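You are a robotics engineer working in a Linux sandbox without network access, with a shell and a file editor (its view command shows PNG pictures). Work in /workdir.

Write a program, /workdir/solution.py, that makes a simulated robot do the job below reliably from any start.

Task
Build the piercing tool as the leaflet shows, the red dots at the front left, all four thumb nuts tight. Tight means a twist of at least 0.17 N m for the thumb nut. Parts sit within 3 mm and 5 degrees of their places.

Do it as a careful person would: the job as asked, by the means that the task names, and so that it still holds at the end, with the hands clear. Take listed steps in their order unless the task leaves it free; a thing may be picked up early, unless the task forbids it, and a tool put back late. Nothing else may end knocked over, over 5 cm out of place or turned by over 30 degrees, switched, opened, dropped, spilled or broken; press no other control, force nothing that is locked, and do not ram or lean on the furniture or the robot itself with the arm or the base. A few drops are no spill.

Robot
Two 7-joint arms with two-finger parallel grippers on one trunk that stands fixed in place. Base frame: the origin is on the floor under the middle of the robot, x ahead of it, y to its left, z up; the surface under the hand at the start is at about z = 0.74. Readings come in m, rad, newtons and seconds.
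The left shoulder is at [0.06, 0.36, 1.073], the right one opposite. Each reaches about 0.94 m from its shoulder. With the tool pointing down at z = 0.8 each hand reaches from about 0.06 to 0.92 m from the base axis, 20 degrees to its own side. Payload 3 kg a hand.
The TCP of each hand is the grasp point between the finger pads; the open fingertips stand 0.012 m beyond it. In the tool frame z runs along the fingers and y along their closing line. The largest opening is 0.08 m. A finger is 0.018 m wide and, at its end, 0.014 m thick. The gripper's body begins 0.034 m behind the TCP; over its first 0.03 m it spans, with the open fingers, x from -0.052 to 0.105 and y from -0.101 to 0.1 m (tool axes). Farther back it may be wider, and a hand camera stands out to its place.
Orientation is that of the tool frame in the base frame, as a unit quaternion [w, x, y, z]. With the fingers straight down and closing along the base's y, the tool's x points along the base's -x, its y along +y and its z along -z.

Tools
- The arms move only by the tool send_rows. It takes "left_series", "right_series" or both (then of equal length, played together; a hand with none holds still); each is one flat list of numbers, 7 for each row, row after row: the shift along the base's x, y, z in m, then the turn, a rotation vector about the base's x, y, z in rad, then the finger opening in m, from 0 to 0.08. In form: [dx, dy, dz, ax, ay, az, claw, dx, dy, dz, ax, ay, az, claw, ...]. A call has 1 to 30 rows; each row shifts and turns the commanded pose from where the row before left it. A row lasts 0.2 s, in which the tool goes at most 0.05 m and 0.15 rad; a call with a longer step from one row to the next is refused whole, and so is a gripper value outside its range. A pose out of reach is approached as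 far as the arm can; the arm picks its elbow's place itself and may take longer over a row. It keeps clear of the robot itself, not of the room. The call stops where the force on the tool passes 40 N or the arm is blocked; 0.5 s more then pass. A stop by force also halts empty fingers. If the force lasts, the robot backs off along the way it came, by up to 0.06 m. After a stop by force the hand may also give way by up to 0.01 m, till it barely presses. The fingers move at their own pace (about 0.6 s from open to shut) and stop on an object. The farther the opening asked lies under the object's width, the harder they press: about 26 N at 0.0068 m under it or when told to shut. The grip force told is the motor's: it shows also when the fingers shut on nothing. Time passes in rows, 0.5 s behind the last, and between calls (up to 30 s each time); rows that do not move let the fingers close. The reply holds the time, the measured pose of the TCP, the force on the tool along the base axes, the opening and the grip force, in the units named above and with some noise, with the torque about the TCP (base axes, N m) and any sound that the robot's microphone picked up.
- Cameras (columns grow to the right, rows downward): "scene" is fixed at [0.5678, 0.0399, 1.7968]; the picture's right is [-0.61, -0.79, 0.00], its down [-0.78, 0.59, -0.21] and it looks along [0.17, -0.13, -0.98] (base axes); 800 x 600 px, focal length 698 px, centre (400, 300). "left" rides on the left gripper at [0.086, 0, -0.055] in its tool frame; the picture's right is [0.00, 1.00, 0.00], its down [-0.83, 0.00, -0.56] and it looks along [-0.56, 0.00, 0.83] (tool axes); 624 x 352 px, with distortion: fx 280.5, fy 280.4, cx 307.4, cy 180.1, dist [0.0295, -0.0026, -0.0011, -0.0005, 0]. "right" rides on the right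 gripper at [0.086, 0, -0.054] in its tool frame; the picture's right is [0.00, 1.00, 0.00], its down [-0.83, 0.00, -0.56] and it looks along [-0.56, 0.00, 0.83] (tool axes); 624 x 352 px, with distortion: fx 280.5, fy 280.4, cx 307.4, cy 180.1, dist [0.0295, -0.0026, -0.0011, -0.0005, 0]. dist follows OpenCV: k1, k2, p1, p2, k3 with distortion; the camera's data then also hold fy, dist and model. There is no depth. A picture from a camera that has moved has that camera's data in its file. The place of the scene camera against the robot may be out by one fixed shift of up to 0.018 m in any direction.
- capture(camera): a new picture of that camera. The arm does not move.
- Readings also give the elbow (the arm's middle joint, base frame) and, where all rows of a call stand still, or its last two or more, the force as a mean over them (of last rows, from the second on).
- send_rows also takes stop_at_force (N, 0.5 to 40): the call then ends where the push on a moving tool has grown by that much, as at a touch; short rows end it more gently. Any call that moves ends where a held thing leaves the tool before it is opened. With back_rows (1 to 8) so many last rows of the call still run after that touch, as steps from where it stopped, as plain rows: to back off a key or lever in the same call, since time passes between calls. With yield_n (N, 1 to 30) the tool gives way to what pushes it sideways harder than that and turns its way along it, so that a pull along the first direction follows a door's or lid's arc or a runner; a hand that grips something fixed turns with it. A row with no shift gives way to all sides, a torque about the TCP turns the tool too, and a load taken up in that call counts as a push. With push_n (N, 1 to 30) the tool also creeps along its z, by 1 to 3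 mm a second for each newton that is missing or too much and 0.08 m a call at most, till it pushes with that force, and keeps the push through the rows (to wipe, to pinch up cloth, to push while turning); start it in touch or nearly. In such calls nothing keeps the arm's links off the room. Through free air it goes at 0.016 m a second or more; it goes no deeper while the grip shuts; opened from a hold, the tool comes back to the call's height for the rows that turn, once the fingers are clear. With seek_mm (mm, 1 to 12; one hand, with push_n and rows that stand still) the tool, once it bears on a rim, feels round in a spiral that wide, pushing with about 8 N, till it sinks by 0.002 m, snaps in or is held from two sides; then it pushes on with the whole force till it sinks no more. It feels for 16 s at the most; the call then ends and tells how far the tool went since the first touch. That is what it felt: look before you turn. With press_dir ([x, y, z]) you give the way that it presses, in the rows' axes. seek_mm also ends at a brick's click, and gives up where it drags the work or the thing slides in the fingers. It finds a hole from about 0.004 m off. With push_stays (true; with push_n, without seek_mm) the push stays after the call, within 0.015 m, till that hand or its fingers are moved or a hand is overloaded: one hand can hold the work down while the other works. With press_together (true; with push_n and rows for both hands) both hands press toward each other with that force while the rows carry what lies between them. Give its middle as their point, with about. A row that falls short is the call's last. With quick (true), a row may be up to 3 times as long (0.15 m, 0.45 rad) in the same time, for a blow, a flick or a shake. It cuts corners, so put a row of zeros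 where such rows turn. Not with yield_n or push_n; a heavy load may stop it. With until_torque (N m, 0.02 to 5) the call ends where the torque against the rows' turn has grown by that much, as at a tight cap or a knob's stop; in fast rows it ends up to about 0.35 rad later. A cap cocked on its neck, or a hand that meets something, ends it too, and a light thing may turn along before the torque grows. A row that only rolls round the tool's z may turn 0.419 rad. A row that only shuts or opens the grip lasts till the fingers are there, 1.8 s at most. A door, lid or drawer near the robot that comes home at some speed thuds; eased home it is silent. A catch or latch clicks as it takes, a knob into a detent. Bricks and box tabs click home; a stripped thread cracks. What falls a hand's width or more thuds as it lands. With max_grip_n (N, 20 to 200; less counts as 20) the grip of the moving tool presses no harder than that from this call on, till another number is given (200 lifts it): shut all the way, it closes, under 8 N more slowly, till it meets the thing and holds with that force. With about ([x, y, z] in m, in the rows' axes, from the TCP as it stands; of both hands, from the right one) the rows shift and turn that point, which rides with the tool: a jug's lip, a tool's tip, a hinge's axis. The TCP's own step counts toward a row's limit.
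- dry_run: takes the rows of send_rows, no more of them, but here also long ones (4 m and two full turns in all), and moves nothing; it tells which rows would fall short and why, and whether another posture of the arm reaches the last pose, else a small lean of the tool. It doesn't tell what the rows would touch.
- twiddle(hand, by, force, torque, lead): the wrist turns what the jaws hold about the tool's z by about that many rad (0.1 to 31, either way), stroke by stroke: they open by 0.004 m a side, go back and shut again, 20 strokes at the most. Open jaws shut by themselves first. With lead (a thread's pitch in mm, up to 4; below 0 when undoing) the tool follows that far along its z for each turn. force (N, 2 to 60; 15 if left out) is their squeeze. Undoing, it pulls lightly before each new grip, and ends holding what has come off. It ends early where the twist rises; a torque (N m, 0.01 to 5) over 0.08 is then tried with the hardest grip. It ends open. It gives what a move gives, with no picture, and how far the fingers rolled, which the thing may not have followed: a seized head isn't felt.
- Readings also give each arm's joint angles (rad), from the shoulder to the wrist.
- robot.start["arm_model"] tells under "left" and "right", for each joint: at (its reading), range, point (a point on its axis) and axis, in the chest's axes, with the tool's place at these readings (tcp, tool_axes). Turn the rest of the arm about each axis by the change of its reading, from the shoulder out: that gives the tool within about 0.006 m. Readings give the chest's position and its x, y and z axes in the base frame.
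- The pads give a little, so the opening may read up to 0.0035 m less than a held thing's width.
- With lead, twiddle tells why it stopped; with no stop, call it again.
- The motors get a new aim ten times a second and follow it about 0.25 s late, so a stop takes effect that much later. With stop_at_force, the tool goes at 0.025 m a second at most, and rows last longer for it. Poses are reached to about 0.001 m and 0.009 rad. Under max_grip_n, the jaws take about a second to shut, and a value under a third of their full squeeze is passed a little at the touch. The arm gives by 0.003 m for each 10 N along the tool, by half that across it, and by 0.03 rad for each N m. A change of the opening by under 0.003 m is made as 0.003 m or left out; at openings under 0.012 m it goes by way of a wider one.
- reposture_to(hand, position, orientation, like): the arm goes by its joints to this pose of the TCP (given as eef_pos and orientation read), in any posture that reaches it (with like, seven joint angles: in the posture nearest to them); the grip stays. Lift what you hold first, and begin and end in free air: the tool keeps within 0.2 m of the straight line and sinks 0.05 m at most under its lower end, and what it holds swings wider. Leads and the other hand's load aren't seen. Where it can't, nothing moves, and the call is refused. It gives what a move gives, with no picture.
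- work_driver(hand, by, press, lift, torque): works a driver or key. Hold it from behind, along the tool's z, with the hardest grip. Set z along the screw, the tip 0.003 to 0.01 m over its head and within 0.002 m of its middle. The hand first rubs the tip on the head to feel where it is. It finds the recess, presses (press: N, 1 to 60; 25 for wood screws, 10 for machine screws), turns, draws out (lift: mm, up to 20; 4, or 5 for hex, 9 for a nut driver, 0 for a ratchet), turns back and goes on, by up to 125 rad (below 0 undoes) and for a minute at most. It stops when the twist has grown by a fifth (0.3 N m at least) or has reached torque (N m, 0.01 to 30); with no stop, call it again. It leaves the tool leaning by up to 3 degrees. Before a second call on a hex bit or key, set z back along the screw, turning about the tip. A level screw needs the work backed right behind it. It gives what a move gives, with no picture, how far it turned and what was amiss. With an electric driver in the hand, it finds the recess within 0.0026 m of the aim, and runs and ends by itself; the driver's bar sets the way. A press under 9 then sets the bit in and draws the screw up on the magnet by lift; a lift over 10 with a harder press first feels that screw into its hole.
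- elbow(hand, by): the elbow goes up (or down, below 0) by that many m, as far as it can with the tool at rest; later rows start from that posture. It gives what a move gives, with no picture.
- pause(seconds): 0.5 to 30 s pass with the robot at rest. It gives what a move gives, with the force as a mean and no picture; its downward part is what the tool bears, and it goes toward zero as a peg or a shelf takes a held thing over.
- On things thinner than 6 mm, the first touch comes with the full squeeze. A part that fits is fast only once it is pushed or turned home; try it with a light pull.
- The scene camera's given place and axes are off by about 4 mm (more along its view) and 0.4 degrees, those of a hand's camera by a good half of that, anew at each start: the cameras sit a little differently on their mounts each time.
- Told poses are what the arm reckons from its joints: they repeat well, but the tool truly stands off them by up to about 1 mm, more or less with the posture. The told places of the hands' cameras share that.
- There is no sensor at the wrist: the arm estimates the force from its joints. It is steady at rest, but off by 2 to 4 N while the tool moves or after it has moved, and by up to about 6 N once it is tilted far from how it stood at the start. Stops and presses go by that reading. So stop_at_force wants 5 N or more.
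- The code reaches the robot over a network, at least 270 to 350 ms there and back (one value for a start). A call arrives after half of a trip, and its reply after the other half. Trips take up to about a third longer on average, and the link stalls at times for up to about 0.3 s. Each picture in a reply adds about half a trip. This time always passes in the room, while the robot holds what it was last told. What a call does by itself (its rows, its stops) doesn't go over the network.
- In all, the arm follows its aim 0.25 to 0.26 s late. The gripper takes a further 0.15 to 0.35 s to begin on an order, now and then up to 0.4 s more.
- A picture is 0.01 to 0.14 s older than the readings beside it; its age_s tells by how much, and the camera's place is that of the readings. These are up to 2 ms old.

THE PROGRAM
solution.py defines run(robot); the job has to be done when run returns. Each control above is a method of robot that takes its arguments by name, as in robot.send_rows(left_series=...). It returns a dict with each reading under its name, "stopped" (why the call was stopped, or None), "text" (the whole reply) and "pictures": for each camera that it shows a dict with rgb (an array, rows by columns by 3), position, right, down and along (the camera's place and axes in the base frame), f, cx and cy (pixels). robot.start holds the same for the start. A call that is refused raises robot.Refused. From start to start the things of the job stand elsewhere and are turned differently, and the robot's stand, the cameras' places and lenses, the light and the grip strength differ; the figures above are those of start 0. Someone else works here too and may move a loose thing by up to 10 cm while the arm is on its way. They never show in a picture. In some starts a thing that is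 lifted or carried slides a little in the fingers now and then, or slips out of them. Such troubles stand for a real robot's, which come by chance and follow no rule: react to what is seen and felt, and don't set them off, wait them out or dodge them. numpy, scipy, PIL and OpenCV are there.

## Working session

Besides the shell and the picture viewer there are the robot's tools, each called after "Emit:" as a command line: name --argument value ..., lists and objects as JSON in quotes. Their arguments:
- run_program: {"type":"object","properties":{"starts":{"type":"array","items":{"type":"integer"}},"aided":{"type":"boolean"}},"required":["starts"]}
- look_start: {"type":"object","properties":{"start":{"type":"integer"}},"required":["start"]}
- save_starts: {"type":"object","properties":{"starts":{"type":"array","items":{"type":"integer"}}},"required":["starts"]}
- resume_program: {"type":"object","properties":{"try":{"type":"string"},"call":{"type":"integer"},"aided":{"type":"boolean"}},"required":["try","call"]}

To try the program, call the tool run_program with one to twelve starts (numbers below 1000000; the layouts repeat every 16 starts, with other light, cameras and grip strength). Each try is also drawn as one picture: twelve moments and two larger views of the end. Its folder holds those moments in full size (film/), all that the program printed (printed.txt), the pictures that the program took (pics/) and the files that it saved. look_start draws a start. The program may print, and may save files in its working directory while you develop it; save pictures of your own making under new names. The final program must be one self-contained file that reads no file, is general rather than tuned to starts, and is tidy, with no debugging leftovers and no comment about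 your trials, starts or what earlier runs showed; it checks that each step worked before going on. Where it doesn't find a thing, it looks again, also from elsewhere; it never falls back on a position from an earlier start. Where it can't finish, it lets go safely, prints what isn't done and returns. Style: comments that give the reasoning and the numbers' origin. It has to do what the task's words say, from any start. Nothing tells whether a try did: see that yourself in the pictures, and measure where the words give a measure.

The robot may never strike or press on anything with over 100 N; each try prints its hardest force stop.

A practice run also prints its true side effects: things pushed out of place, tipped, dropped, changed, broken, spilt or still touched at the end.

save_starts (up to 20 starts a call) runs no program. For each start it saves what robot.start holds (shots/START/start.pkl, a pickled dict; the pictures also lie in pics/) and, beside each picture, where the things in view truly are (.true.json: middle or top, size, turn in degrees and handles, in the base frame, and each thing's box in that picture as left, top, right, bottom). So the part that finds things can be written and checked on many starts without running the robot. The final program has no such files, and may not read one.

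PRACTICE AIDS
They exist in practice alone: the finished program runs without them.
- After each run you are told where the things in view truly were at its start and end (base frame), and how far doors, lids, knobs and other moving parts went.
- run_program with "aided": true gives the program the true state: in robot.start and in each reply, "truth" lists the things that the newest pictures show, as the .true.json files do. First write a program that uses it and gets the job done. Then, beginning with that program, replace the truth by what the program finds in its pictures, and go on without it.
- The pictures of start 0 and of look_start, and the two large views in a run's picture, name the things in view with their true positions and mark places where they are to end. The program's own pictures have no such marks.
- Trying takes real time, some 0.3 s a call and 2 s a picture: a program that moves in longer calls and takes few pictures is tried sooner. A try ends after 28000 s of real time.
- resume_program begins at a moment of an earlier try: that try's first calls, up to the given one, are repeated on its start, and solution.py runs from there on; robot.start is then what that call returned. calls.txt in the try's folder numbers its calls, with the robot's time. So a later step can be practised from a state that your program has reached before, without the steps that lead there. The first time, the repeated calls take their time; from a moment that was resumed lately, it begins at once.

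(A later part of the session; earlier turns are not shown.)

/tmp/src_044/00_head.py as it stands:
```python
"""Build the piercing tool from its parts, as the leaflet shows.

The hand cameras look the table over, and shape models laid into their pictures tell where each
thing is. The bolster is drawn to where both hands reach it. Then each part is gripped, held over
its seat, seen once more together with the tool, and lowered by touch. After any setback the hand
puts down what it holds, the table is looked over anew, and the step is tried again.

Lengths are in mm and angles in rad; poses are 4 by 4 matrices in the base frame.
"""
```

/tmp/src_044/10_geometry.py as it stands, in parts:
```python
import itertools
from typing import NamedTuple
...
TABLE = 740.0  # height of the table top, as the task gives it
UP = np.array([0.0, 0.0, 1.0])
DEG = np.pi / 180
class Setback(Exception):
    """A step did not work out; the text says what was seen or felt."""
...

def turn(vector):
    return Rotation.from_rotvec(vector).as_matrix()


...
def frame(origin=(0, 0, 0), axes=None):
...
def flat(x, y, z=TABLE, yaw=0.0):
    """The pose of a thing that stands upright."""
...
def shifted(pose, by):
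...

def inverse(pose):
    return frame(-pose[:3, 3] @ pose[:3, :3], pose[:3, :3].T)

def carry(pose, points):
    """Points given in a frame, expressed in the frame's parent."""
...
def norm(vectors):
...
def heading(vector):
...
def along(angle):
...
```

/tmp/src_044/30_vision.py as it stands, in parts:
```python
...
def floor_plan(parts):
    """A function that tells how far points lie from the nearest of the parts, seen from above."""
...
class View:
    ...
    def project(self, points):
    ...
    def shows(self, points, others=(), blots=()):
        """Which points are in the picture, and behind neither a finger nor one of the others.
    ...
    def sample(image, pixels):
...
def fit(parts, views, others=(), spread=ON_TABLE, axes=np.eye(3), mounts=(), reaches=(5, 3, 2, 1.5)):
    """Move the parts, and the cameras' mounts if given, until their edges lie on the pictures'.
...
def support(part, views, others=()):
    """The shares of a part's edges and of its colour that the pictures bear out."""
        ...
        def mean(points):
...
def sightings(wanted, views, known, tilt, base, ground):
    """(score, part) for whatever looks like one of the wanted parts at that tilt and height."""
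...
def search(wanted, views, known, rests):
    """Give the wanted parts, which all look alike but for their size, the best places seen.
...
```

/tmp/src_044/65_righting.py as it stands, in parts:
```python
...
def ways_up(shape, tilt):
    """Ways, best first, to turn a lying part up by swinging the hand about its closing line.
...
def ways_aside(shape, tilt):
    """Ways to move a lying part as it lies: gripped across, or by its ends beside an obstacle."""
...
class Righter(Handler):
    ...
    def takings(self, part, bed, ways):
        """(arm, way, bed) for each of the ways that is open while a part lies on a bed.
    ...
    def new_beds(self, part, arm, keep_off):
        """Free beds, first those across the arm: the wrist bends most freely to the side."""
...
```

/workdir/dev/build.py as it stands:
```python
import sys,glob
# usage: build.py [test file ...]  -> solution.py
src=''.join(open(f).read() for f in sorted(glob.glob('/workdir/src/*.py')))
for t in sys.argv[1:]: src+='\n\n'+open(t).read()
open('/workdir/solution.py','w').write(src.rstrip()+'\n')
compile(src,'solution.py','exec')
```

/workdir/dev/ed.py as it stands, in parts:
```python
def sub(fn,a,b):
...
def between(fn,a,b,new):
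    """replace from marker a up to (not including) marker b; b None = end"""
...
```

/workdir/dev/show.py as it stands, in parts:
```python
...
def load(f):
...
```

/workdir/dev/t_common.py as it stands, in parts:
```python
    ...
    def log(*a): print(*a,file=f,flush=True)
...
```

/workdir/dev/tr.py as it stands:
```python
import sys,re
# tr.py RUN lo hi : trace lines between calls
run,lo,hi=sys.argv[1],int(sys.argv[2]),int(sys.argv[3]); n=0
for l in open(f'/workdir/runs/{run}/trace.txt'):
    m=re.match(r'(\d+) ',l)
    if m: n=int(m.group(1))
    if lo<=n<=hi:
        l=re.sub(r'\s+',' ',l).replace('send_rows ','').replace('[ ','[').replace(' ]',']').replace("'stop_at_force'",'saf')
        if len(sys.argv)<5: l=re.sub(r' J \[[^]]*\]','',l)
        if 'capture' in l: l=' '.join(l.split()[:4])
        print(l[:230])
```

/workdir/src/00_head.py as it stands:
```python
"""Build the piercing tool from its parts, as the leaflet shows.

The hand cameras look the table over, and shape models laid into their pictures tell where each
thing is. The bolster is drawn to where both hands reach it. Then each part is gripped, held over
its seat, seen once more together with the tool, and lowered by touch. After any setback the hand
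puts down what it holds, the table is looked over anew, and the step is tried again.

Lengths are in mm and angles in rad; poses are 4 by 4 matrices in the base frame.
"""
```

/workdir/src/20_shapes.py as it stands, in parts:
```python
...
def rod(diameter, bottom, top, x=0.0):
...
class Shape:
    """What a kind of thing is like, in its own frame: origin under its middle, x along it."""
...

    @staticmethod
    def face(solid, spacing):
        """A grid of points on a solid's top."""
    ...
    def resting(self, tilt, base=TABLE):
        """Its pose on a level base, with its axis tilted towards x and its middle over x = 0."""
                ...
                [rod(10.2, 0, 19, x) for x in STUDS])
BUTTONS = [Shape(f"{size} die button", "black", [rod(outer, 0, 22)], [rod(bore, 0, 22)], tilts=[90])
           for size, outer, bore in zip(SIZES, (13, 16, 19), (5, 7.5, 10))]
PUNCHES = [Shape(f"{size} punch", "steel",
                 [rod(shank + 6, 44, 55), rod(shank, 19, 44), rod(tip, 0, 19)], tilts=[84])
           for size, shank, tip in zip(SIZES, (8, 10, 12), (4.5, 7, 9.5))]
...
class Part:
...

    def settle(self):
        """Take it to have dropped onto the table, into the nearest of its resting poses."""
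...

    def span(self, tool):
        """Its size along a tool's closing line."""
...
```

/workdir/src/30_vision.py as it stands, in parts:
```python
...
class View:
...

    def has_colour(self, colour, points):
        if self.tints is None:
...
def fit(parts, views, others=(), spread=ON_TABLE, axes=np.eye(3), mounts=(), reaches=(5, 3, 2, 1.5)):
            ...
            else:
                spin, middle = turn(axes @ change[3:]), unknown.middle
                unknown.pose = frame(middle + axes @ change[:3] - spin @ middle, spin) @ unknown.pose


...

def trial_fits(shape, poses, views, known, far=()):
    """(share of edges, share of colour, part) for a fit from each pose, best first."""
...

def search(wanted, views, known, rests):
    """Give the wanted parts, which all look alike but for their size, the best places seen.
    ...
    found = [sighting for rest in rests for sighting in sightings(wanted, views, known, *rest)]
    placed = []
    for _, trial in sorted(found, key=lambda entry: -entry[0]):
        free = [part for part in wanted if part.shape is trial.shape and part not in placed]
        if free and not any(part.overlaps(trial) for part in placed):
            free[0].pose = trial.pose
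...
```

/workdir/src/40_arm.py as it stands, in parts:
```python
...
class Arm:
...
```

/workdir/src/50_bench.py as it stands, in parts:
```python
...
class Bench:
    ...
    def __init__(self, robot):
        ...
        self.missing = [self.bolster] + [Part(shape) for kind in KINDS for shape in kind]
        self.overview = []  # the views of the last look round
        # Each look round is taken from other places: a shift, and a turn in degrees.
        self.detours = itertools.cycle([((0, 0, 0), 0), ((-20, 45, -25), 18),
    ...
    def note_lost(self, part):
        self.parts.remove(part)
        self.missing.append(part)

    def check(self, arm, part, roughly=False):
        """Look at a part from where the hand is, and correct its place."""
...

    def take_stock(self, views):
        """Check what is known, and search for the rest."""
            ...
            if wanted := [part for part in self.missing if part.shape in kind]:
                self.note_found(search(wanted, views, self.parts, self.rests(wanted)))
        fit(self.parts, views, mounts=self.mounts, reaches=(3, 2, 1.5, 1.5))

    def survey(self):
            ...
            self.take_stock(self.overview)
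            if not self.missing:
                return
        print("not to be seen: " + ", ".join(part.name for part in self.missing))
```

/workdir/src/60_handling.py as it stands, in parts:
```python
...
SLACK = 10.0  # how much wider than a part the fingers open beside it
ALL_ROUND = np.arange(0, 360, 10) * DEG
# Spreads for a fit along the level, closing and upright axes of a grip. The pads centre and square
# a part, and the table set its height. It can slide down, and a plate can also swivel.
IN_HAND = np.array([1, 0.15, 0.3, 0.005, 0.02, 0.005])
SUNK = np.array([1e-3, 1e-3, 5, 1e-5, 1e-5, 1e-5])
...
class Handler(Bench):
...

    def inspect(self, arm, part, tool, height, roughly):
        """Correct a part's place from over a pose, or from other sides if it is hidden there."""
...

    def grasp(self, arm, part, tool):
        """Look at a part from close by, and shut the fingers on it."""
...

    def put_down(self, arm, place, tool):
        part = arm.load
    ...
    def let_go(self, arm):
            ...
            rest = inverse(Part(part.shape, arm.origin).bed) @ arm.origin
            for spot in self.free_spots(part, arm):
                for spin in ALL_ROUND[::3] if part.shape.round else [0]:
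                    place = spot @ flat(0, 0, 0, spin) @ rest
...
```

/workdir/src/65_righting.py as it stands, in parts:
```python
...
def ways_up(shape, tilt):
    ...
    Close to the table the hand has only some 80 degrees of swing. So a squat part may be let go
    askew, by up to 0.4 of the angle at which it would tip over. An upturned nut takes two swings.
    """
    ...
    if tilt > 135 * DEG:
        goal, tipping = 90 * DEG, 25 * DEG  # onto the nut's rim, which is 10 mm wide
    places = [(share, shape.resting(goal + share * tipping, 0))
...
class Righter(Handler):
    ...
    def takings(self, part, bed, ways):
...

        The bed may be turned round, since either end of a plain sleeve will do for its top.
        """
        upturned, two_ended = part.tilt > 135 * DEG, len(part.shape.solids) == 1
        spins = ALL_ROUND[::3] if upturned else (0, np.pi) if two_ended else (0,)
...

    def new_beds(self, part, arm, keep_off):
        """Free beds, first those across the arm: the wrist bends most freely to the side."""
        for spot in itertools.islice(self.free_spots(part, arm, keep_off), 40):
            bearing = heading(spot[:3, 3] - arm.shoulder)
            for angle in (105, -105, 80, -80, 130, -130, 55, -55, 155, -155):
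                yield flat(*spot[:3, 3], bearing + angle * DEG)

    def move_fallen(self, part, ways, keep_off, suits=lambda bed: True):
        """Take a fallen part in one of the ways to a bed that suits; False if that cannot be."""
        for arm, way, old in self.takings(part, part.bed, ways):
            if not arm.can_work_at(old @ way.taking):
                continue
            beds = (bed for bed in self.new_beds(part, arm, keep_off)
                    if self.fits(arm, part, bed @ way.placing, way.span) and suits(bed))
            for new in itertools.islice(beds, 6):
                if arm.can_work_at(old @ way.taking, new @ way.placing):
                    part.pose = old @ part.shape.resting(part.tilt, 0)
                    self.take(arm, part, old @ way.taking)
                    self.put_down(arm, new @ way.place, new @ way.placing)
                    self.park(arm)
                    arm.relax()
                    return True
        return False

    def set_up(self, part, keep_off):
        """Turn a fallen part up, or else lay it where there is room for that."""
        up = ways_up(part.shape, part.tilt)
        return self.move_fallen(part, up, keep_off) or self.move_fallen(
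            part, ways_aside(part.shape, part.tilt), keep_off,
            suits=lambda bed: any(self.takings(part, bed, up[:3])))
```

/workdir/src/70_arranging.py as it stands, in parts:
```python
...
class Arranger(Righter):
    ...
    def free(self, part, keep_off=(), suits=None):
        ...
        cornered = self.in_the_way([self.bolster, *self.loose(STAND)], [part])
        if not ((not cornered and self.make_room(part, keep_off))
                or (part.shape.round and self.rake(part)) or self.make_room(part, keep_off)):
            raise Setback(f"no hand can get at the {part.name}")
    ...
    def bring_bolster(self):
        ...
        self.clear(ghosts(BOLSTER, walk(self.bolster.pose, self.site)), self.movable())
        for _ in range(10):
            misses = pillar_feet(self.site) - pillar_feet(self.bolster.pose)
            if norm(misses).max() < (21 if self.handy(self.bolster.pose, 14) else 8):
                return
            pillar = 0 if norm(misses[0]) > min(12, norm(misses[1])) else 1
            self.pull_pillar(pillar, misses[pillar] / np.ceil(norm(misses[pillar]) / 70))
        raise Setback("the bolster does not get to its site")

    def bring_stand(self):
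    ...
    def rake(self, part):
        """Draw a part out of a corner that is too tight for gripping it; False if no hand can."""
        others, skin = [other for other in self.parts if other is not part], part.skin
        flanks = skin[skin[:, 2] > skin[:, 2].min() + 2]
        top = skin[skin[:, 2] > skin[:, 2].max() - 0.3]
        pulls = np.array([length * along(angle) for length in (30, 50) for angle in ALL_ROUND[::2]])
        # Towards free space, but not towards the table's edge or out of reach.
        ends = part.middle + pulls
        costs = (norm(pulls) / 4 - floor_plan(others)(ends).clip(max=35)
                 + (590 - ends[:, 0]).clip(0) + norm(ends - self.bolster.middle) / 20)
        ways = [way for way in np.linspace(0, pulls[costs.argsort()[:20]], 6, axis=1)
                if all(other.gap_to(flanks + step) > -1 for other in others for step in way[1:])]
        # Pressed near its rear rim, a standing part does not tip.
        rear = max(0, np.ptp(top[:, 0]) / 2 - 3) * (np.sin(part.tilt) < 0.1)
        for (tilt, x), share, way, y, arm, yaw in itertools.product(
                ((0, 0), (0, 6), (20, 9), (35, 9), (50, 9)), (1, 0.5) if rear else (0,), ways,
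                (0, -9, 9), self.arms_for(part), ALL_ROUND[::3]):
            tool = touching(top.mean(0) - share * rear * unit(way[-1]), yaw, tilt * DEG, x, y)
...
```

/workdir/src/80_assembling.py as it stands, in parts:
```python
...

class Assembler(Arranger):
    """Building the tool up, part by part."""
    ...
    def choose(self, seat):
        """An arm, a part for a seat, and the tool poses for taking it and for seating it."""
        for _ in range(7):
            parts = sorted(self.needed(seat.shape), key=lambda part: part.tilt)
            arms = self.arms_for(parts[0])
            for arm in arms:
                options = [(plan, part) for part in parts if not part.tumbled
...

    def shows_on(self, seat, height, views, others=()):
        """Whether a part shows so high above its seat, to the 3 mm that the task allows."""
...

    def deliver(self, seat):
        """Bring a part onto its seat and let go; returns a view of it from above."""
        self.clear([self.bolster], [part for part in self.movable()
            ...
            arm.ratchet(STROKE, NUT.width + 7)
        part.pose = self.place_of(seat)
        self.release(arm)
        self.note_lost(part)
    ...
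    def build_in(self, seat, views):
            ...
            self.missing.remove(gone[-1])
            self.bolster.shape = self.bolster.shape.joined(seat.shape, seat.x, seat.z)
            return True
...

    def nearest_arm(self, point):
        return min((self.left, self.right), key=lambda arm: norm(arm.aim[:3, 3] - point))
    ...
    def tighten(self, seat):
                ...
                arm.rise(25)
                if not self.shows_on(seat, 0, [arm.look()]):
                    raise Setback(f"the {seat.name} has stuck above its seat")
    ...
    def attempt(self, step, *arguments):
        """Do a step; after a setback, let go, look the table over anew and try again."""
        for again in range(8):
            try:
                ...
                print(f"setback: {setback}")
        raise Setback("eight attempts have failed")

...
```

```bash
cd /workdir && python3 dev/tr.py 048_start85 706 716 | cut -c1-170;  python3 dev/tr.py 048_start85 770 792 | cut -c1-170; ls runs/048_start85 | grep -E "look_(07[1-9]|12[0-4])" | tr '\n' ' '; SZ=380 R=40 python3 dev/z1.py 048_start85 "small punch" 710 773 780 791 1216 1002 1009 1196 "medium punch" 1226 1234
```

```text
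706 1543.2 capture r
# shows_on ['punch holder', '', '', ''] real 1670 
# support punch holder [0.7 0.86] [702.96 -26.84 825.85] 
# seen True 
# install ['small punch'] real 1670 
# choose ['small punch'] real 1670 
# chose left [854.34 115.71 773.5] tilt 20 
# take ['left', 'small punch', ''] real 1670 
707 1548.8 r 15 [-302.9 -423.2 184.2] 54.0 -> [400.4 -450.5 1049.3] F [-0.9, 2.3, -0.8] w 54.0 0.1 
708 1554.8 l 25 [454.34 -334.29 -214.15] 80.0 -> [856. 115.8 833.7] F [0.1, 0.9, -0.9] w 79.5 0.0 
709 1555.9 l 1 [-1.66 -0.09 2.15] 80.0 {saf: 15} -> [853.9 115.9 835.8] F [0.8, 0.6, 0.0] w 79.5 0.0 
710 1555.9 capture l
# support small punch [0.79 0.95] [854.05 115.27 746.] 
711 1558.0 l 1 [0. 0. 0.] 24.0 -> [854. 116.1 835.9] F [0.8, 0.6, 0.2] w 24.1 0.1 
712 1560.7 l 9 [-0.29 -0.44 -30.] 24.0 {saf: 10} -> [853.7 115.5 805.8] F [0.7, 0.7, 1.2] w 24.1 0.0 
713 1561.9 l 1 [0. 0. 0.] 0.0 -> [853.7 115.6 805.9] F [0.7, 0.6, 1.3] w 12.6 27.0 
714 1563.3 l 3 [0. 0. 15.] 0.0 -> [854.1 115.6 820.5] F [0.4, 0.3, -1.4] w 12.6 27.3 
715 1564.9 l 4 [0. 0. 98.05] 0.0 -> [853.7 115.9 916.4] F [1.2, -1.1, -0.4] w 0.0 20.1 stopped in row 4 (left hand): the held thing left the tool; the commanded pose is n
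# SETBACK what was held has slipped out 
# let_go ['left'] real 1680 
716 1566.3 l 1 [0. 0. 0.] 10.0 -> [853.6 116. 916.2] F [1.1, -1.5, -0.7] w 10.0 0.1 
770 1652.8 capture l
# install ['small punch'] real 1748 
# choose ['small punch'] real 1748 
# chose left [857.63 114.31 773.5] tilt 20 
# take ['left', 'small punch', ''] real 1749 
771 1680.2 l 3 [62.07 6.2 -95.93] 80.0 -> [856.9 114.6 835.] F [-0.1, 0.8, 0.2] w 79.5 0.2 
772 1680.2 capture l
# support small punch [0.71 0.95] [856.52 114.13 746.] 
773 1682.4 l 1 [0. 0. 0.] 24.0 -> [857. 114.8 835.4] F [0.1, 0.6, 0.5] w 24.4 0.1 
774 1685.0 l 9 [-1.11 -0.18 -30.] 24.0 {saf: 10} -> [856.2 114.4 805.] F [-0.4, 0.3, 0.4] w 24.4 0.1 
775 1686.3 l 1 [0. 0. 0.] 0.0 -> [856.4 115.2 805.1] F [-0.2, 0.9, 0.3] w 12.9 27.3 
776 1687.7 l 3 [0. 0. 15.] 0.0 -> [856.6 115. 820.] F [0.5, 1.0, -0.3] w 12.9 27.3 
777 1689.4 l 4 [0. 0. 97.24] 0.0 -> [856.6 115. 917.2] F [-0.3, 0.7, 0.5] w 12.9 27.3 
778 1693.2 l 15 [-154.82 -115.49 0.] 0.0 -> [702. 0.2 917.6] F [0.0, 2.2, -0.9] w 12.9 27.0 
779 1694.5 l 1 [-0.3 -1.56 -9.5] 0.0 {saf: 15} -> [702.2 -2.1 908.2] F [-1.0, 1.4, 0.4] w 12.9 26.7 
780 1694.5 capture l
# measure_grip ['left', ''] real 1768 
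# support small punch [0.41 0.89] [701.96 -1.82 848.9] 
# support small punch [0.29 0.91] [701.96 -1.82 847.22] 
# support small punch [0.38 0.89] [701.99 -1.68 849.09] 
# grip change [0.13 0.03 0.06] [-0.03 0.02 -0.01] 
# sight_tool [''] real 1768 
# support bolster [0.59 0.79] [703.35 -28.08 739.51] 
781 1696.2 l 1 [-0.05 -0.85 -2.56] 0.0 -> [701.7 -3.3 905.2] F [-0.7, 0.9, 0.0] w 12.9 27.0 
782 1697.2 l 1 [-0.05 1.09 -3.66] 0.0 -> [702. -2.2 902.2] F [-0.9, 1.0, 0.9] w 12.9 26.7 
783 1699.0 l 25 [0. 0. -50.] 0.0 {saf: 6} -> [701.9 -2.2 899.] F [-0.6, 0.8, 1.6] w 12.9 26.7 stopped in row 5 (left hand): the force on the tool changed by as much as wa
784 1716.4 l 1 [0. 0. 0.] 0.0 {'push_n': 8, 'seek_mm': 2.5, 'press_dir': [0, 0, -1]} -> [700. -0.1 896.2] F [-1.0, -0.2, 8.2] w 12.9 27.3 {'the left tool went since the f
785 1718.0 l 23 [0. -0. -44.66] 0.0 {saf: 6} -> [700.5 -0.2 896.1] F [-0.2, -0.7, 0.2] w 12.9 26.7 stopped in row 4 (left hand): the force on the tool changed by as much 
786 1735.4 l 1 [0. 0. 0.] 0.0 {'push_n': 8, 'seek_mm': 2.5, 'press_dir': [0, 0, -1]} -> [699. -1.1 894.4] F [1.7, 0.9, 7.5] w 12.9 27.4 {'the left tool went since the fir
787 1737.0 l 4 [2.65 -1.11 11.14] 0.0 {saf: 15} -> [699.9 -1.8 899.8] F [0.6, 0.4, -1.0] w 12.9 27.1 
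788 1738.1 l 1 [0. 0. 12.57] 0.0 -> [700.1 -1.3 913.] F [0.7, 0.8, -0.8] w 12.9 26.8 
789 1739.1 l 1 [0.35 -0.33 0.] 0.0 -> [700.1 -1.3 913.] F [0.4, 0.7, -0.4] w 12.9 27.2 
790 1740.3 l 1 [1.9 -1.24 -4.89] 0.0 {saf: 15} -> [702.7 -3.1 909.1] F [0.0, -0.7, 0.0] w 12.9 26.6 
791 1740.3 capture l
# measure_grip ['left', ''] real 1869 
# support small punch [0.35 0.95] [702.98 -2.84 852.8] 
# support small punch [0.15 0.63] [702.98 -2.84 842.96] 
# support small punch [0.22 0.95] [702.99 -3.1 850.01] 
# grip change [-0.23 0.01 -0.11] [-0.01 0.32 -0.] 
# sight_tool [''] real 1869 
# support bolster [0.63 0.79] [703.17 -28.44 739.67] 
792 1742.0 l 1 [-0.55 0.53 -2.43] 0.0 -> [702. -2.4 906.1] F [-0.3, -1.0, -0.1] w 12.9 27.2 
look_0710.pkl look_0724.pkl look_0727.pkl look_0729.pkl look_0731.pkl look_0734.pkl look_0736.pkl look_0738.pkl look_0740.pkl look_0743.pkl look_0746.pkl look_0749.pkl look_0752.pkl look_0754.pkl look_0757.pkl look_0759.pkl look_0761.pkl look_0763.pkl look_0767.pkl look_0770.pkl look_0772.pkl look_0780.pkl look_0791.pkl look_1203.pkl look_1208.pkl look_1216.pkl look_1222.pkl look_1226.pkl look_1234.pkl look_1240.pkl look_1244.pkl Traceback (most recent call last):
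  File "/workdir/dev/z1.py", line 19, in <module>
    else: ims+=zoom(load_look(f'/workdir/runs/{run}/look_%04d.pkl'%int(a)),name,r=float(os.environ.get('R',22)))
                    ~~~~~~~~~^^^^^^^^^^^^^^^^^^^^^^^^^^^^^^^^^^^^^^^^^^^^^
  File "<string>", line 32, in load_look
FileNotFoundError: [Errno 2] No such file or directory: '/workdir/runs/048_start85/look_0773.pkl'
```

```bash
cd /workdir && SZ=360 R=40 python3 dev/z1.py 048_start85 "small punch" 710 772 780 791 1216 1002 1086 1196 "medium punch" 1226 1234
```

```text
(no output)
```

View /workdir/v/a.png

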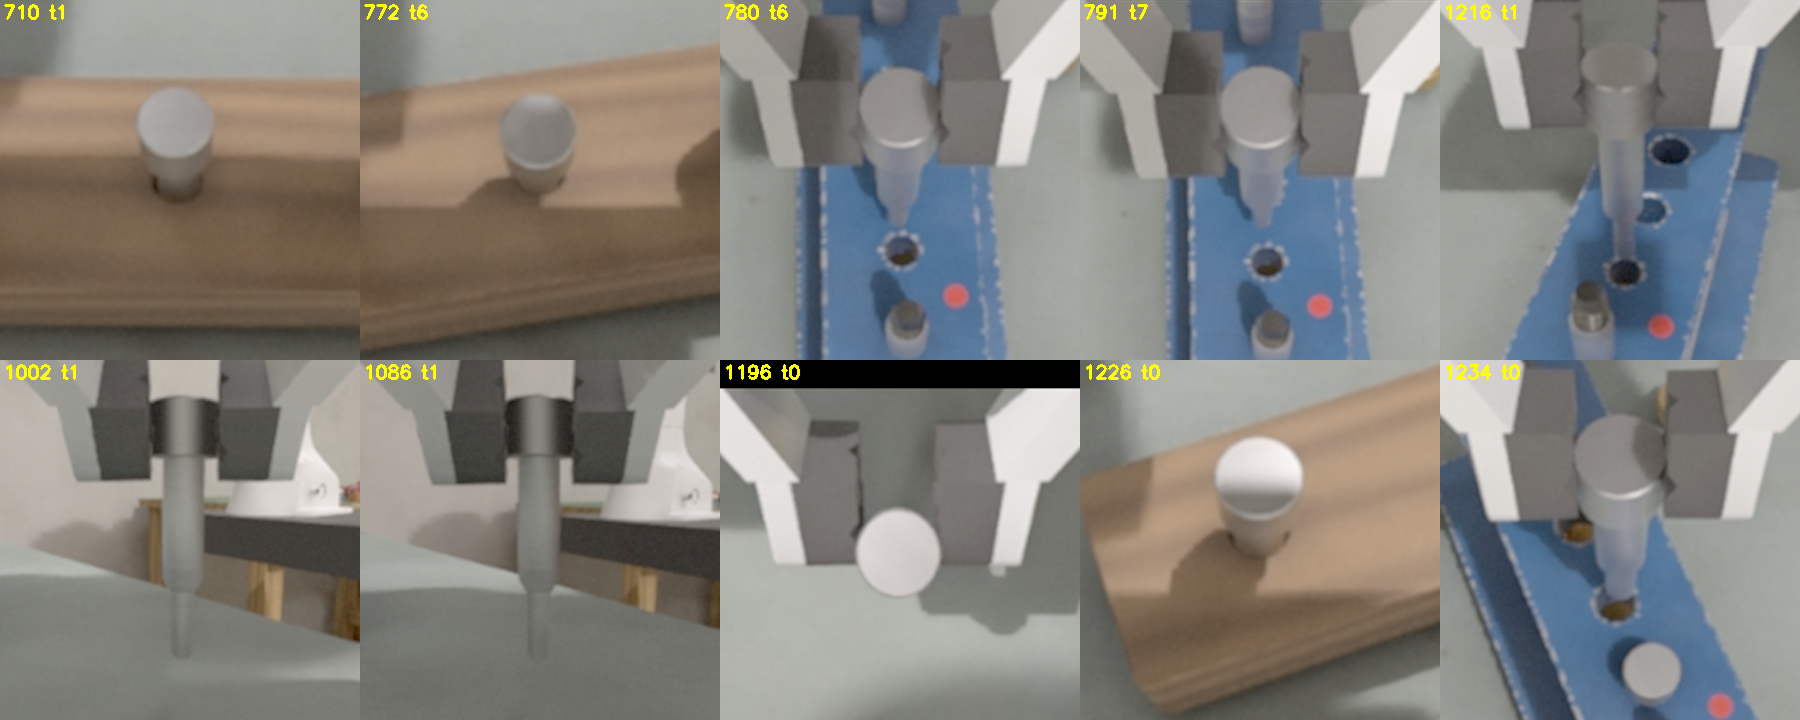

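```bash
cd /workdir && rm -rf src_bak2 && cp -r src src_bak2 && cat > /tmp/e.py <<'E'
exec(open('/workdir/dev/ed.py').read())
# shapes
between(S,'BUTTONS = [','PUNCHES = [','''BUTTONS = [Shape(f"{size} die button", "black", [rod(outer, 0, 22)], [rod(bore, 0, 22)],
                 tilts=[90, 180])
           for size, outer, bore in zip(SIZES, (13, 15.6, 18.6), (5, 7.5, 10))]
''')
between(S,'    def settle(self):','    def span(','''    def settle(self, tilt, base):
        """Take it to have come to rest on a level base, in the resting pose nearest to a tilt."""
        tilt = min(self.shape.tilts, key=lambda resting: abs(resting - tilt))
        self.pose = self.bed @ self.shape.resting(tilt, base - self.bed[2, 3])

''')
sub('10_geometry.py','def turn(vector):','''ALL_ROUND = np.arange(0, 360, 10) * DEG


def turn(vector):''')
sub(H,'ALL_ROUND = np.arange(0, 360, 10) * DEG\n','')
sub('10_geometry.py','def inverse(pose):','''def pivoted(pose, point, vector):
    """A pose turned about a point by a rotation vector."""
    return frame(point - turn(vector) @ point, turn(vector)) @ pose


def inverse(pose):''')
sub(V,'''                spin, middle = turn(axes @ change[3:]), unknown.middle
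                unknown.pose = frame(middle + axes @ change[:3] - spin @ middle, spin) @ unknown.pose
''','''                turned = pivoted(unknown.pose, unknown.middle, axes @ change[3:])
                unknown.pose = shifted(turned, axes @ change[:3])
''')
sub(V,'def trial_fits(','''def chamfer_is_up(button, views, others):
    """Whether a standing die button is upside down. The chamfer that belongs below makes that
    end's outline fall 0.65 mm short of the full radius, as measured from the bore's middle."""
    radius, bore = button.shape.width / 2, button.shape.holes[0][3]
    steps, ring = np.arange(-2.4, 2.4, 0.1), np.array([along(angle) for angle in ALL_ROUND])
    middles = button.middle + [[(x, y, button.shape.height / 2)] for x in steps for y in steps]
    shortfalls, contrasts = [], []
    for view in views:
        outside, inside = (view.brightness(middles + (bore + by) * ring) for by in (0.6, -0.6))
        middle = middles[np.log((outside + 0.02) / (inside + 0.02)).mean(1).argmax(), 0]
        # Only the far rim stands out against the table. Pairs to both sides cancel a shift.
        away = heading(middle - view.pose[:3, 3])
        rays = np.array([along(away + side * angle * DEG)
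                         for angle in range(30, 76, 5) for side in (-1, 1)])
        profile = view.brightness(middle + (radius + steps)[:, None, None] * rays)
        rise = (profile[8:] - profile[:-8]) * view.shows(middle + radius * rays, others)
        shortfalls.extend(-steps[rise.argmax(0) + 4].reshape(-1, 2).mean(1))
        contrasts.extend(rise.max(0).reshape(-1, 2).min(1).clip(1e-4))
    return np.average(shortfalls, weights=np.power(contrasts, 3)) > 0.3


def trial_fits(''')
sub(V,'    def has_colour(','''    def brightness(self, points):
        return self.sample(self.image, self.project(points)).mean(-1)

    def has_colour(''')
between(V,'def search(','    placed = []','''def search(wanted, views, known, rests, is_clutter):
    """Give the wanted parts, which all look alike but for their size, the best places seen.

    Each of the rests is a tilt, a height and the known part that offers this height, if any.
    """
    found = [sighting for rest in rests for sighting in sightings(wanted, views, known, *rest)]
''')
sub(V,'for _, trial in sorted(found,','for edges, trial in sorted(found,')
sub(V,'if free and not any(part.overlaps(trial) for part in placed):','if free and not (any(part.overlaps(trial) for part in placed) or is_clutter(trial, edges)):')
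# bench
sub(B,'''        self.overview = []  # the views of the last look round
''','''        self.strays = set()  # what has been lost from sight, and may have turned over since
        self.overview = []  # the views of the last look round
        self.first_views, self.first_places = [], []  # how it all was before anything was moved
''')
sub(B,'''        self.missing.append(part)
''','''        self.missing.append(part)
        self.strays.add(part)
''')
sub(B,'    def take_stock(','''    def is_clutter(self, trial, edges):
        """Whether a sighting showed nearly as well at first, when no part was there."""
        if not self.first_views or floor_plan(self.first_places)(trial.middle) < 10:
            return False
        before = trial_fits(trial.shape, [trial.pose], self.first_views, self.first_places)
        return edges - before[0][0] < 0.2

    def take_stock(''')
sub(B,'''                self.note_found(search(wanted, views, self.parts, self.rests(wanted)))
''','''                rests = self.rests(wanted)
                self.note_found(search(wanted, views, self.parts, rests, self.is_clutter))
''')
between(B,'''            if not self.missing:
                return
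''',None,'''            if not self.missing:
                break
        else:
            print("not to be seen: " + ", ".join(part.name for part in self.missing))
        if not self.first_views and not self.missing:
            self.first_views = self.overview
            self.first_places = [Part(part.shape, part.pose) for part in self.parts]


''')
# handling
between(H,'    def inspect(','    def grasp(','''    def close_views(self, arm, point, tool, height, spins=(90, -90, 180)):
        """Views of a point: first from over a tool pose, then from as many sides as can be."""
        yaw = arm.posture(tool)[1]
        sides = [grip_axes_over(point, yaw + spin * DEG, 0) for spin in spins]
        for pose in (self.over(arm, pose, height) for pose in [tool, *sides]):
            if arm.spare_reach(pose) > 3:
                self.travel(arm, pose, opening=80)
                yield arm.look()

    def inspect(self, arm, part, tool, height, roughly):
        """Correct a part's place from over a pose, or from other sides if it is hidden there."""
        views = []
        for view in self.close_views(arm, part.middle, tool, height):
            views.append(view)
            if self.relocate(part, views, roughly):
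                return
        raise Setback(f"the {part.name} does not show where it should be")

''')
between(H,'    def put_down(','    @staticmethod\n    def release','''    def homes(self, part):
        """A punch's hole in the stand, which is a safer place for it than on its tip."""
        first = {other.shape: other.pose for other in self.first_places}
        return [stand.pose @ inverse(first[STAND]) @ first[part.shape]
                for stand in self.loose(STAND) if first and part.shape in PUNCHES]

    def put_down(self, arm, place, tool):
        part, base = arm.load, Part(arm.load.shape, place).bed[2, 3]
        depth = 0 if base < TABLE + 1 else TABLE + STAND.height - base
        self.travel(arm, shifted(self.tool_for(arm, place, tool), UP * (depth + 12)))
        self.measure_grip(arm, arm.look())
        tool = self.tool_for(arm, place, tool)
        arm.move(shifted(tool, UP * (depth + 5)), shifted(tool, UP * -1.5), step=2, stop_at_force=6)
        if arm.pose[2, 3] - tool[2, 3] > 6:
            self.reserved.append(Part(part.shape, place))
            raise Setback(f"something is in the way where the {part.name} was to be put down")
        part.pose = arm.pose @ arm.grip
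        part.settle(part.tilt, base)
        self.release(arm)
        above = tool if depth else grip_axes_over(part.middle, arm.posture(arm.aim)[1], 0)
        self.inspect(arm, part, above, 40, roughly=True)

''')
sub(H,'''            for spot in self.free_spots(part, arm):
                for spin in ALL_ROUND[::3]''','''            homes = self.homes(part) if rest[2, 2] > 0.9 else []
            for spot in itertools.chain(homes, self.free_spots(part, arm)):
                for spin in ALL_ROUND[::3]''')
# righting
sub(R,'An upturned nut takes two swings.','An upturned one takes two swings.')
sub(R,"# onto the nut's rim, which is 10 mm wide","# for a nut on its rim, which is 10 mm wide")
sub(R,'since either end of a plain sleeve will do for its top.','since either end of a spacer or spring will do for its top.')
sub(R,'len(part.shape.solids) == 1','part.shape in (SPACER, SPRING)')
between(R,'    def new_beds(',None,'''    def new_beds(self, part, arm, keep_off):
        """Free beds, first those across the arm: the wrist bends most freely to the side."""
        for spot in itertools.islice(self.free_spots(part, arm, keep_off), 40):
            bearing = heading(spot[:3, 3] - arm.shoulder)
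            for angle in (105, -105, 80, -80, 130, -130, 55, -55, 155, -155):
                yield flat(*spot[:3, 3], bearing + angle * DEG)

    def move_fallen(self, part, ways, beds_for):
        """Take a fallen part in one of the ways to one of an arm's beds; False if no hand can."""
        for arm, way, old in self.takings(part, part.bed, ways):
            if not arm.can_work_at(old @ way.taking):
                continue
            beds = (bed for bed in beds_for(arm)
                    if self.fits(arm, part, bed @ way.placing, way.span))
            for new in itertools.islice(beds, 6):
                if arm.can_work_at(old @ way.taking, new @ way.placing):
                    part.pose = old @ part.shape.resting(part.tilt, 0)
                    self.take(arm, part, old @ way.taking)
                    self.put_down(arm, new @ way.place, new @ way.placing)
                    self.park(arm)
                    arm.relax()
                    return True
        return False

    def set_up(self, part, keep_off):
        """Turn a fallen part up, or else lay it where there is room for that."""
        def in_stand(_):
            return [home @ flat(0, 0, 0, spin)
                    for home in self.homes(part) for spin in ALL_ROUND[::2]]

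        def on_table(arm):
            return self.new_beds(part, arm, keep_off)

        def with_room(arm):
            return (bed for bed in on_table(arm) if any(self.takings(part, bed, up[:3])))

        up = ways_up(part.shape, part.tilt)
        return (self.move_fallen(part, up, in_stand) or self.move_fallen(part, up, on_table)
                or self.move_fallen(part, ways_aside(part.shape, part.tilt), with_room))

    def check_ends(self, button):
        """See which way up a button stands; False if it cannot be seen from enough sides."""
        arm = min(self.arms_for(button), key=lambda arm: arm.distance(button))
        tool = grip_axes_over(button.middle, -np.pi, 0)
        views = list(self.close_views(arm, button.middle, tool, 20, range(45, 360, 45)))
        if len(views) < 3:
            return False
        if not self.relocate(button, views):
            raise Setback(f"the {button.name} does not show where it should be")
        upturned = chamfer_is_up(button, views, [p for p in self.parts if p is not button])
        button.settle(np.pi * upturned, button.bed[2, 3])
        if not upturned:
            self.strays.remove(button)
        return True


''')
# arranging
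sub(G,'''        if not ((not cornered and self.make_room(part, keep_off))
                or (part.shape.round and self.rake(part)) or self.make_room(part, keep_off)):''','''        if not ((not cornered and self.make_room(part, keep_off))
                or self.rake(part) or self.make_room(part, keep_off)):''')
between(G,'        others, skin = [other for other in self.parts if other is not part], part.skin','        for (tilt, x), share','''        others, skin = [other for other in self.parts if other is not part], part.skin
        flanks = skin[skin[:, 2] > skin[:, 2].min() + 2]
        top = skin[skin[:, 2] > skin[:, 2].max() - 0.3]
        if not part.shape.round:
            top = carry(part.pose, [UP * part.shape.top])
        pulls = np.array([length * along(angle) for length in (30, 50) for angle in ALL_ROUND[::2]])
        # Towards free space, but not towards the table's edge or out of reach.
        ends = part.middle + pulls
        costs = (norm(pulls) / 4 - floor_plan(others)(ends).clip(max=part.shape.width / 2 + 25)
                 + (590 - ends[:, 0]).clip(0) + norm(ends - self.bolster.middle) / 20)
        ways = [way for way in np.linspace(0, pulls[costs.argsort()[:20]], 6, axis=1)
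                if all(other.gap_to(flanks + step) > -1 for other in others for step in way[1:])]
        # Pressed near its rear rim, a standing part does not tip.
        rear = max(0, np.ptp(top[:, 0]) / 2 - 3) * (np.sin(part.tilt) < 0.1)
''')
# assembling
sub(M,'''        for _ in range(7):
            parts = sorted(self.needed(seat.shape), key=lambda part: part.tilt)
            arms = self.arms_for(parts[0])
''','''        for _ in range(10):
            parts = sorted(self.needed(seat.shape), key=lambda part: part.tilt)
            arms = self.arms_for(parts[0])
            if (seat.shape in BUTTONS and parts[0] in self.strays and np.sin(parts[0].tilt) < 0.1
                    and not self.check_ends(parts[0])):
                self.free(parts[0])
                continue
''')
sub(M,'"""Bring a part onto its seat and let go; returns a view of it from above."""','"""Bring a part onto its seat, let go and see that it sits there; returns the part."""')
between(M,'''        part.pose = self.place_of(seat)
        self.release(arm)''','    def nearest_arm','''        part.pose = shifted(self.place_of(seat), UP * seat.rest)
        self.release(arm)
        if not self.confirm(arm, seat, seat.rest):
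            self.note_lost(part)
            raise Setback(f"the {seat.name} does not show on its seat")
        return part

    def seated_already(self, seat):
        """The part that has got onto a seat in spite of a setback, or None."""
        def shows_elsewhere(part):
            return (part in self.parts and norm(part.pose[:3, 3] - place) > 12
                    and support(part, self.overview, self.parts)[0])

        place = self.place_of(seat)[:3, 3]
        if not (self.shows_on(seat, seat.rest, self.overview)
                and self.confirm(self.nearest_arm(place), seat, seat.rest)):
            return None
        return min((part for part in self.parts + self.missing if part.shape is seat.shape),
                   key=shows_elsewhere)

    def install(self, seat):
        part = self.seated_already(seat) or self.deliver(seat)
        (self.parts if part in self.parts else self.missing).remove(part)
        self.bolster.shape = self.bolster.shape.joined(seat.shape, seat.x, seat.z)

''')
between(M,'    def shows_on(','    def deliver(','''    def shows_on(self, seat, height, views):
        """Whether a part shows so high above its seat, to the 3 mm that the task allows."""
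        place = shifted(self.place_of(seat), UP * height)
        trial = Part(seat.shape, place)
        others = [Part(built_before(seat), self.bolster.pose)]
        fit([trial], views, others, SEATED)
        edges, paint = support(trial, views, others)
        # An empty seat bears out up to 0.4 of the part's edges, but not its colour as well.
        return edges > 0.3 and edges + paint / 2 > 0.6 and abs(trial.pose - place)[:3, 3].max() < 3

    def confirm(self, arm, seat, height):
        """Look for a part on its seat from where the hand is, and if need be from other sides."""
        top = carry(self.place_of(seat), UP * (height + seat.shape.height))
        across = grip_axes_over(top, heading(self.bolster.pose[:3, 1]), 0)
        views = itertools.chain([arm.look()], self.close_views(arm, top, across, 15, (50, -50)))
        return any(self.shows_on(seat, height, [view]) for view in views)

''')
sub(M,'self.bolster.shape = self.bolster.shape.joined(seat.shape, seat.x, seat.z)','self.bolster.shape = built_up(SEATS.index(seat) + 1)')
sub(M,'built_before(seat)','built_up(SEATS.index(seat))')
sub(M,'class Assembler(','''@functools.cache
def built_up(count):
    """The bolster's shape with so many parts built in."""
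    return built_up(count - 1).joined(*SEATS[count - 1][:3]) if count else BOLSTER


class Assembler(''')
sub(M,'if not self.shows_on(seat, 0, [arm.look()]):','if not self.confirm(arm, seat, 0):')
sub(M,'for again in range(8):','for again in range(12):')
sub(M,'eight attempts','twelve attempts')
sub('00_head.py' if 'import itertools' in open('/workdir/src/00_head.py').read() else '10_geometry.py','import itertools','import functools\nimport itertools')
E
python3 /tmp/e.py && python3 dev/build.py && cat dev/g3.py dev/r1.py
```

```text
exec(open('/workdir/dev/lib.py').read())
import re
# all measure_grip looks of round parts: support as function of sinking
for f in sorted(glob.glob('/workdir/runs/04[14]*/trace.txt')):
    run=f.split('/')[-2]; L=open(f).read().split('\n')
    for i,l in enumerate(L):
        if l.startswith('# measure_grip'):
            n=int(L[i-1].split()[0]); v=load_look(f'/workdir/runs/{run}/look_%04d.pkl'%n); arm=v.arm; part=arm.load
            if not part.shape.round: continue
            others=[p for p in v.parts if p is not part]
            closing=arm.pose[:3,1]; was_up = part.pose[:3, :3] @ arm.origin[2, :3]
            axes = np.column_stack([np.cross(closing, was_up), closing, was_up])
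            res=[]
            for s in (0,3,6):
                t=Part(part.shape,shifted(part.pose,-s*UP))
                fit([t],[v],others,SUNK,reaches=(7,5,3,2,1.5))
                res.append((*support(t,[v],others),t.pose[2,3]-part.pose[2,3]))
            res=np.array(res); b=(res[:,0]+res[:,1]/2).argmax()
            if res[b,2]<-1.2 or b!=res[:,0].argmax() and abs(res[res[:,0].argmax(),2])>1.2: print(run,n,part.name,'e',res[:,0],'p',res[:,1],'dz',res[:,2],b,flush=True)
# first-survey regression: r1.py RUN...
__name__='x'
exec(open('/workdir/dev/p1.py').read())
for run in sys.argv[1:]:
    job=Assembler(FakeRobot()); first=min(int(f[-8:-4]) for f in glob.glob(f'/workdir/runs/{run}/state_*.pkl'))
    V=load_looks(run,0,first,dict(left=job.left.mount,right=job.right.mount))[:19]
    T={}
    for v in V:
        for t in v.d['truth'] or []: T[(t['name'],tuple(t['centre']))]=t
    t0=time.time(); job.take_stock(V); out=[]
    for p in job.parts:
        tr=[(norm(1000*np.array(k[1])[:2]-p.middle[:2]),v) for k,v in T.items() if k[0]==p.name]
        d,t=min(tr,key=lambda e:e[0]) if tr else (np.nan,None)
        s=support(p,V,job.parts); e=f'{p.name.replace("die ","")[:9]} {s[0]:.2f}/{s[1]:.2f}'+(f' d{d:.1f}' if d<30 else '')
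        if p.shape.dot:
            dot=carry(p.pose,[p.shape.dot]); votes=[v.has_colour("red",dot)[0] for v in V if v.shows(dot)[0]]
            e+=f' dot{sum(votes)}/{len(votes)}'
        if not p.shape.round and t: e+=' y%.0f'%(wrapped(heading(p.pose[:3,0])-t['yaw']*DEG)/DEG)
        out.append(e)
    print(run,round(time.time()-t0),'s MISSING',[p.name for p in job.missing],'; '.join(out),flush=True)
```

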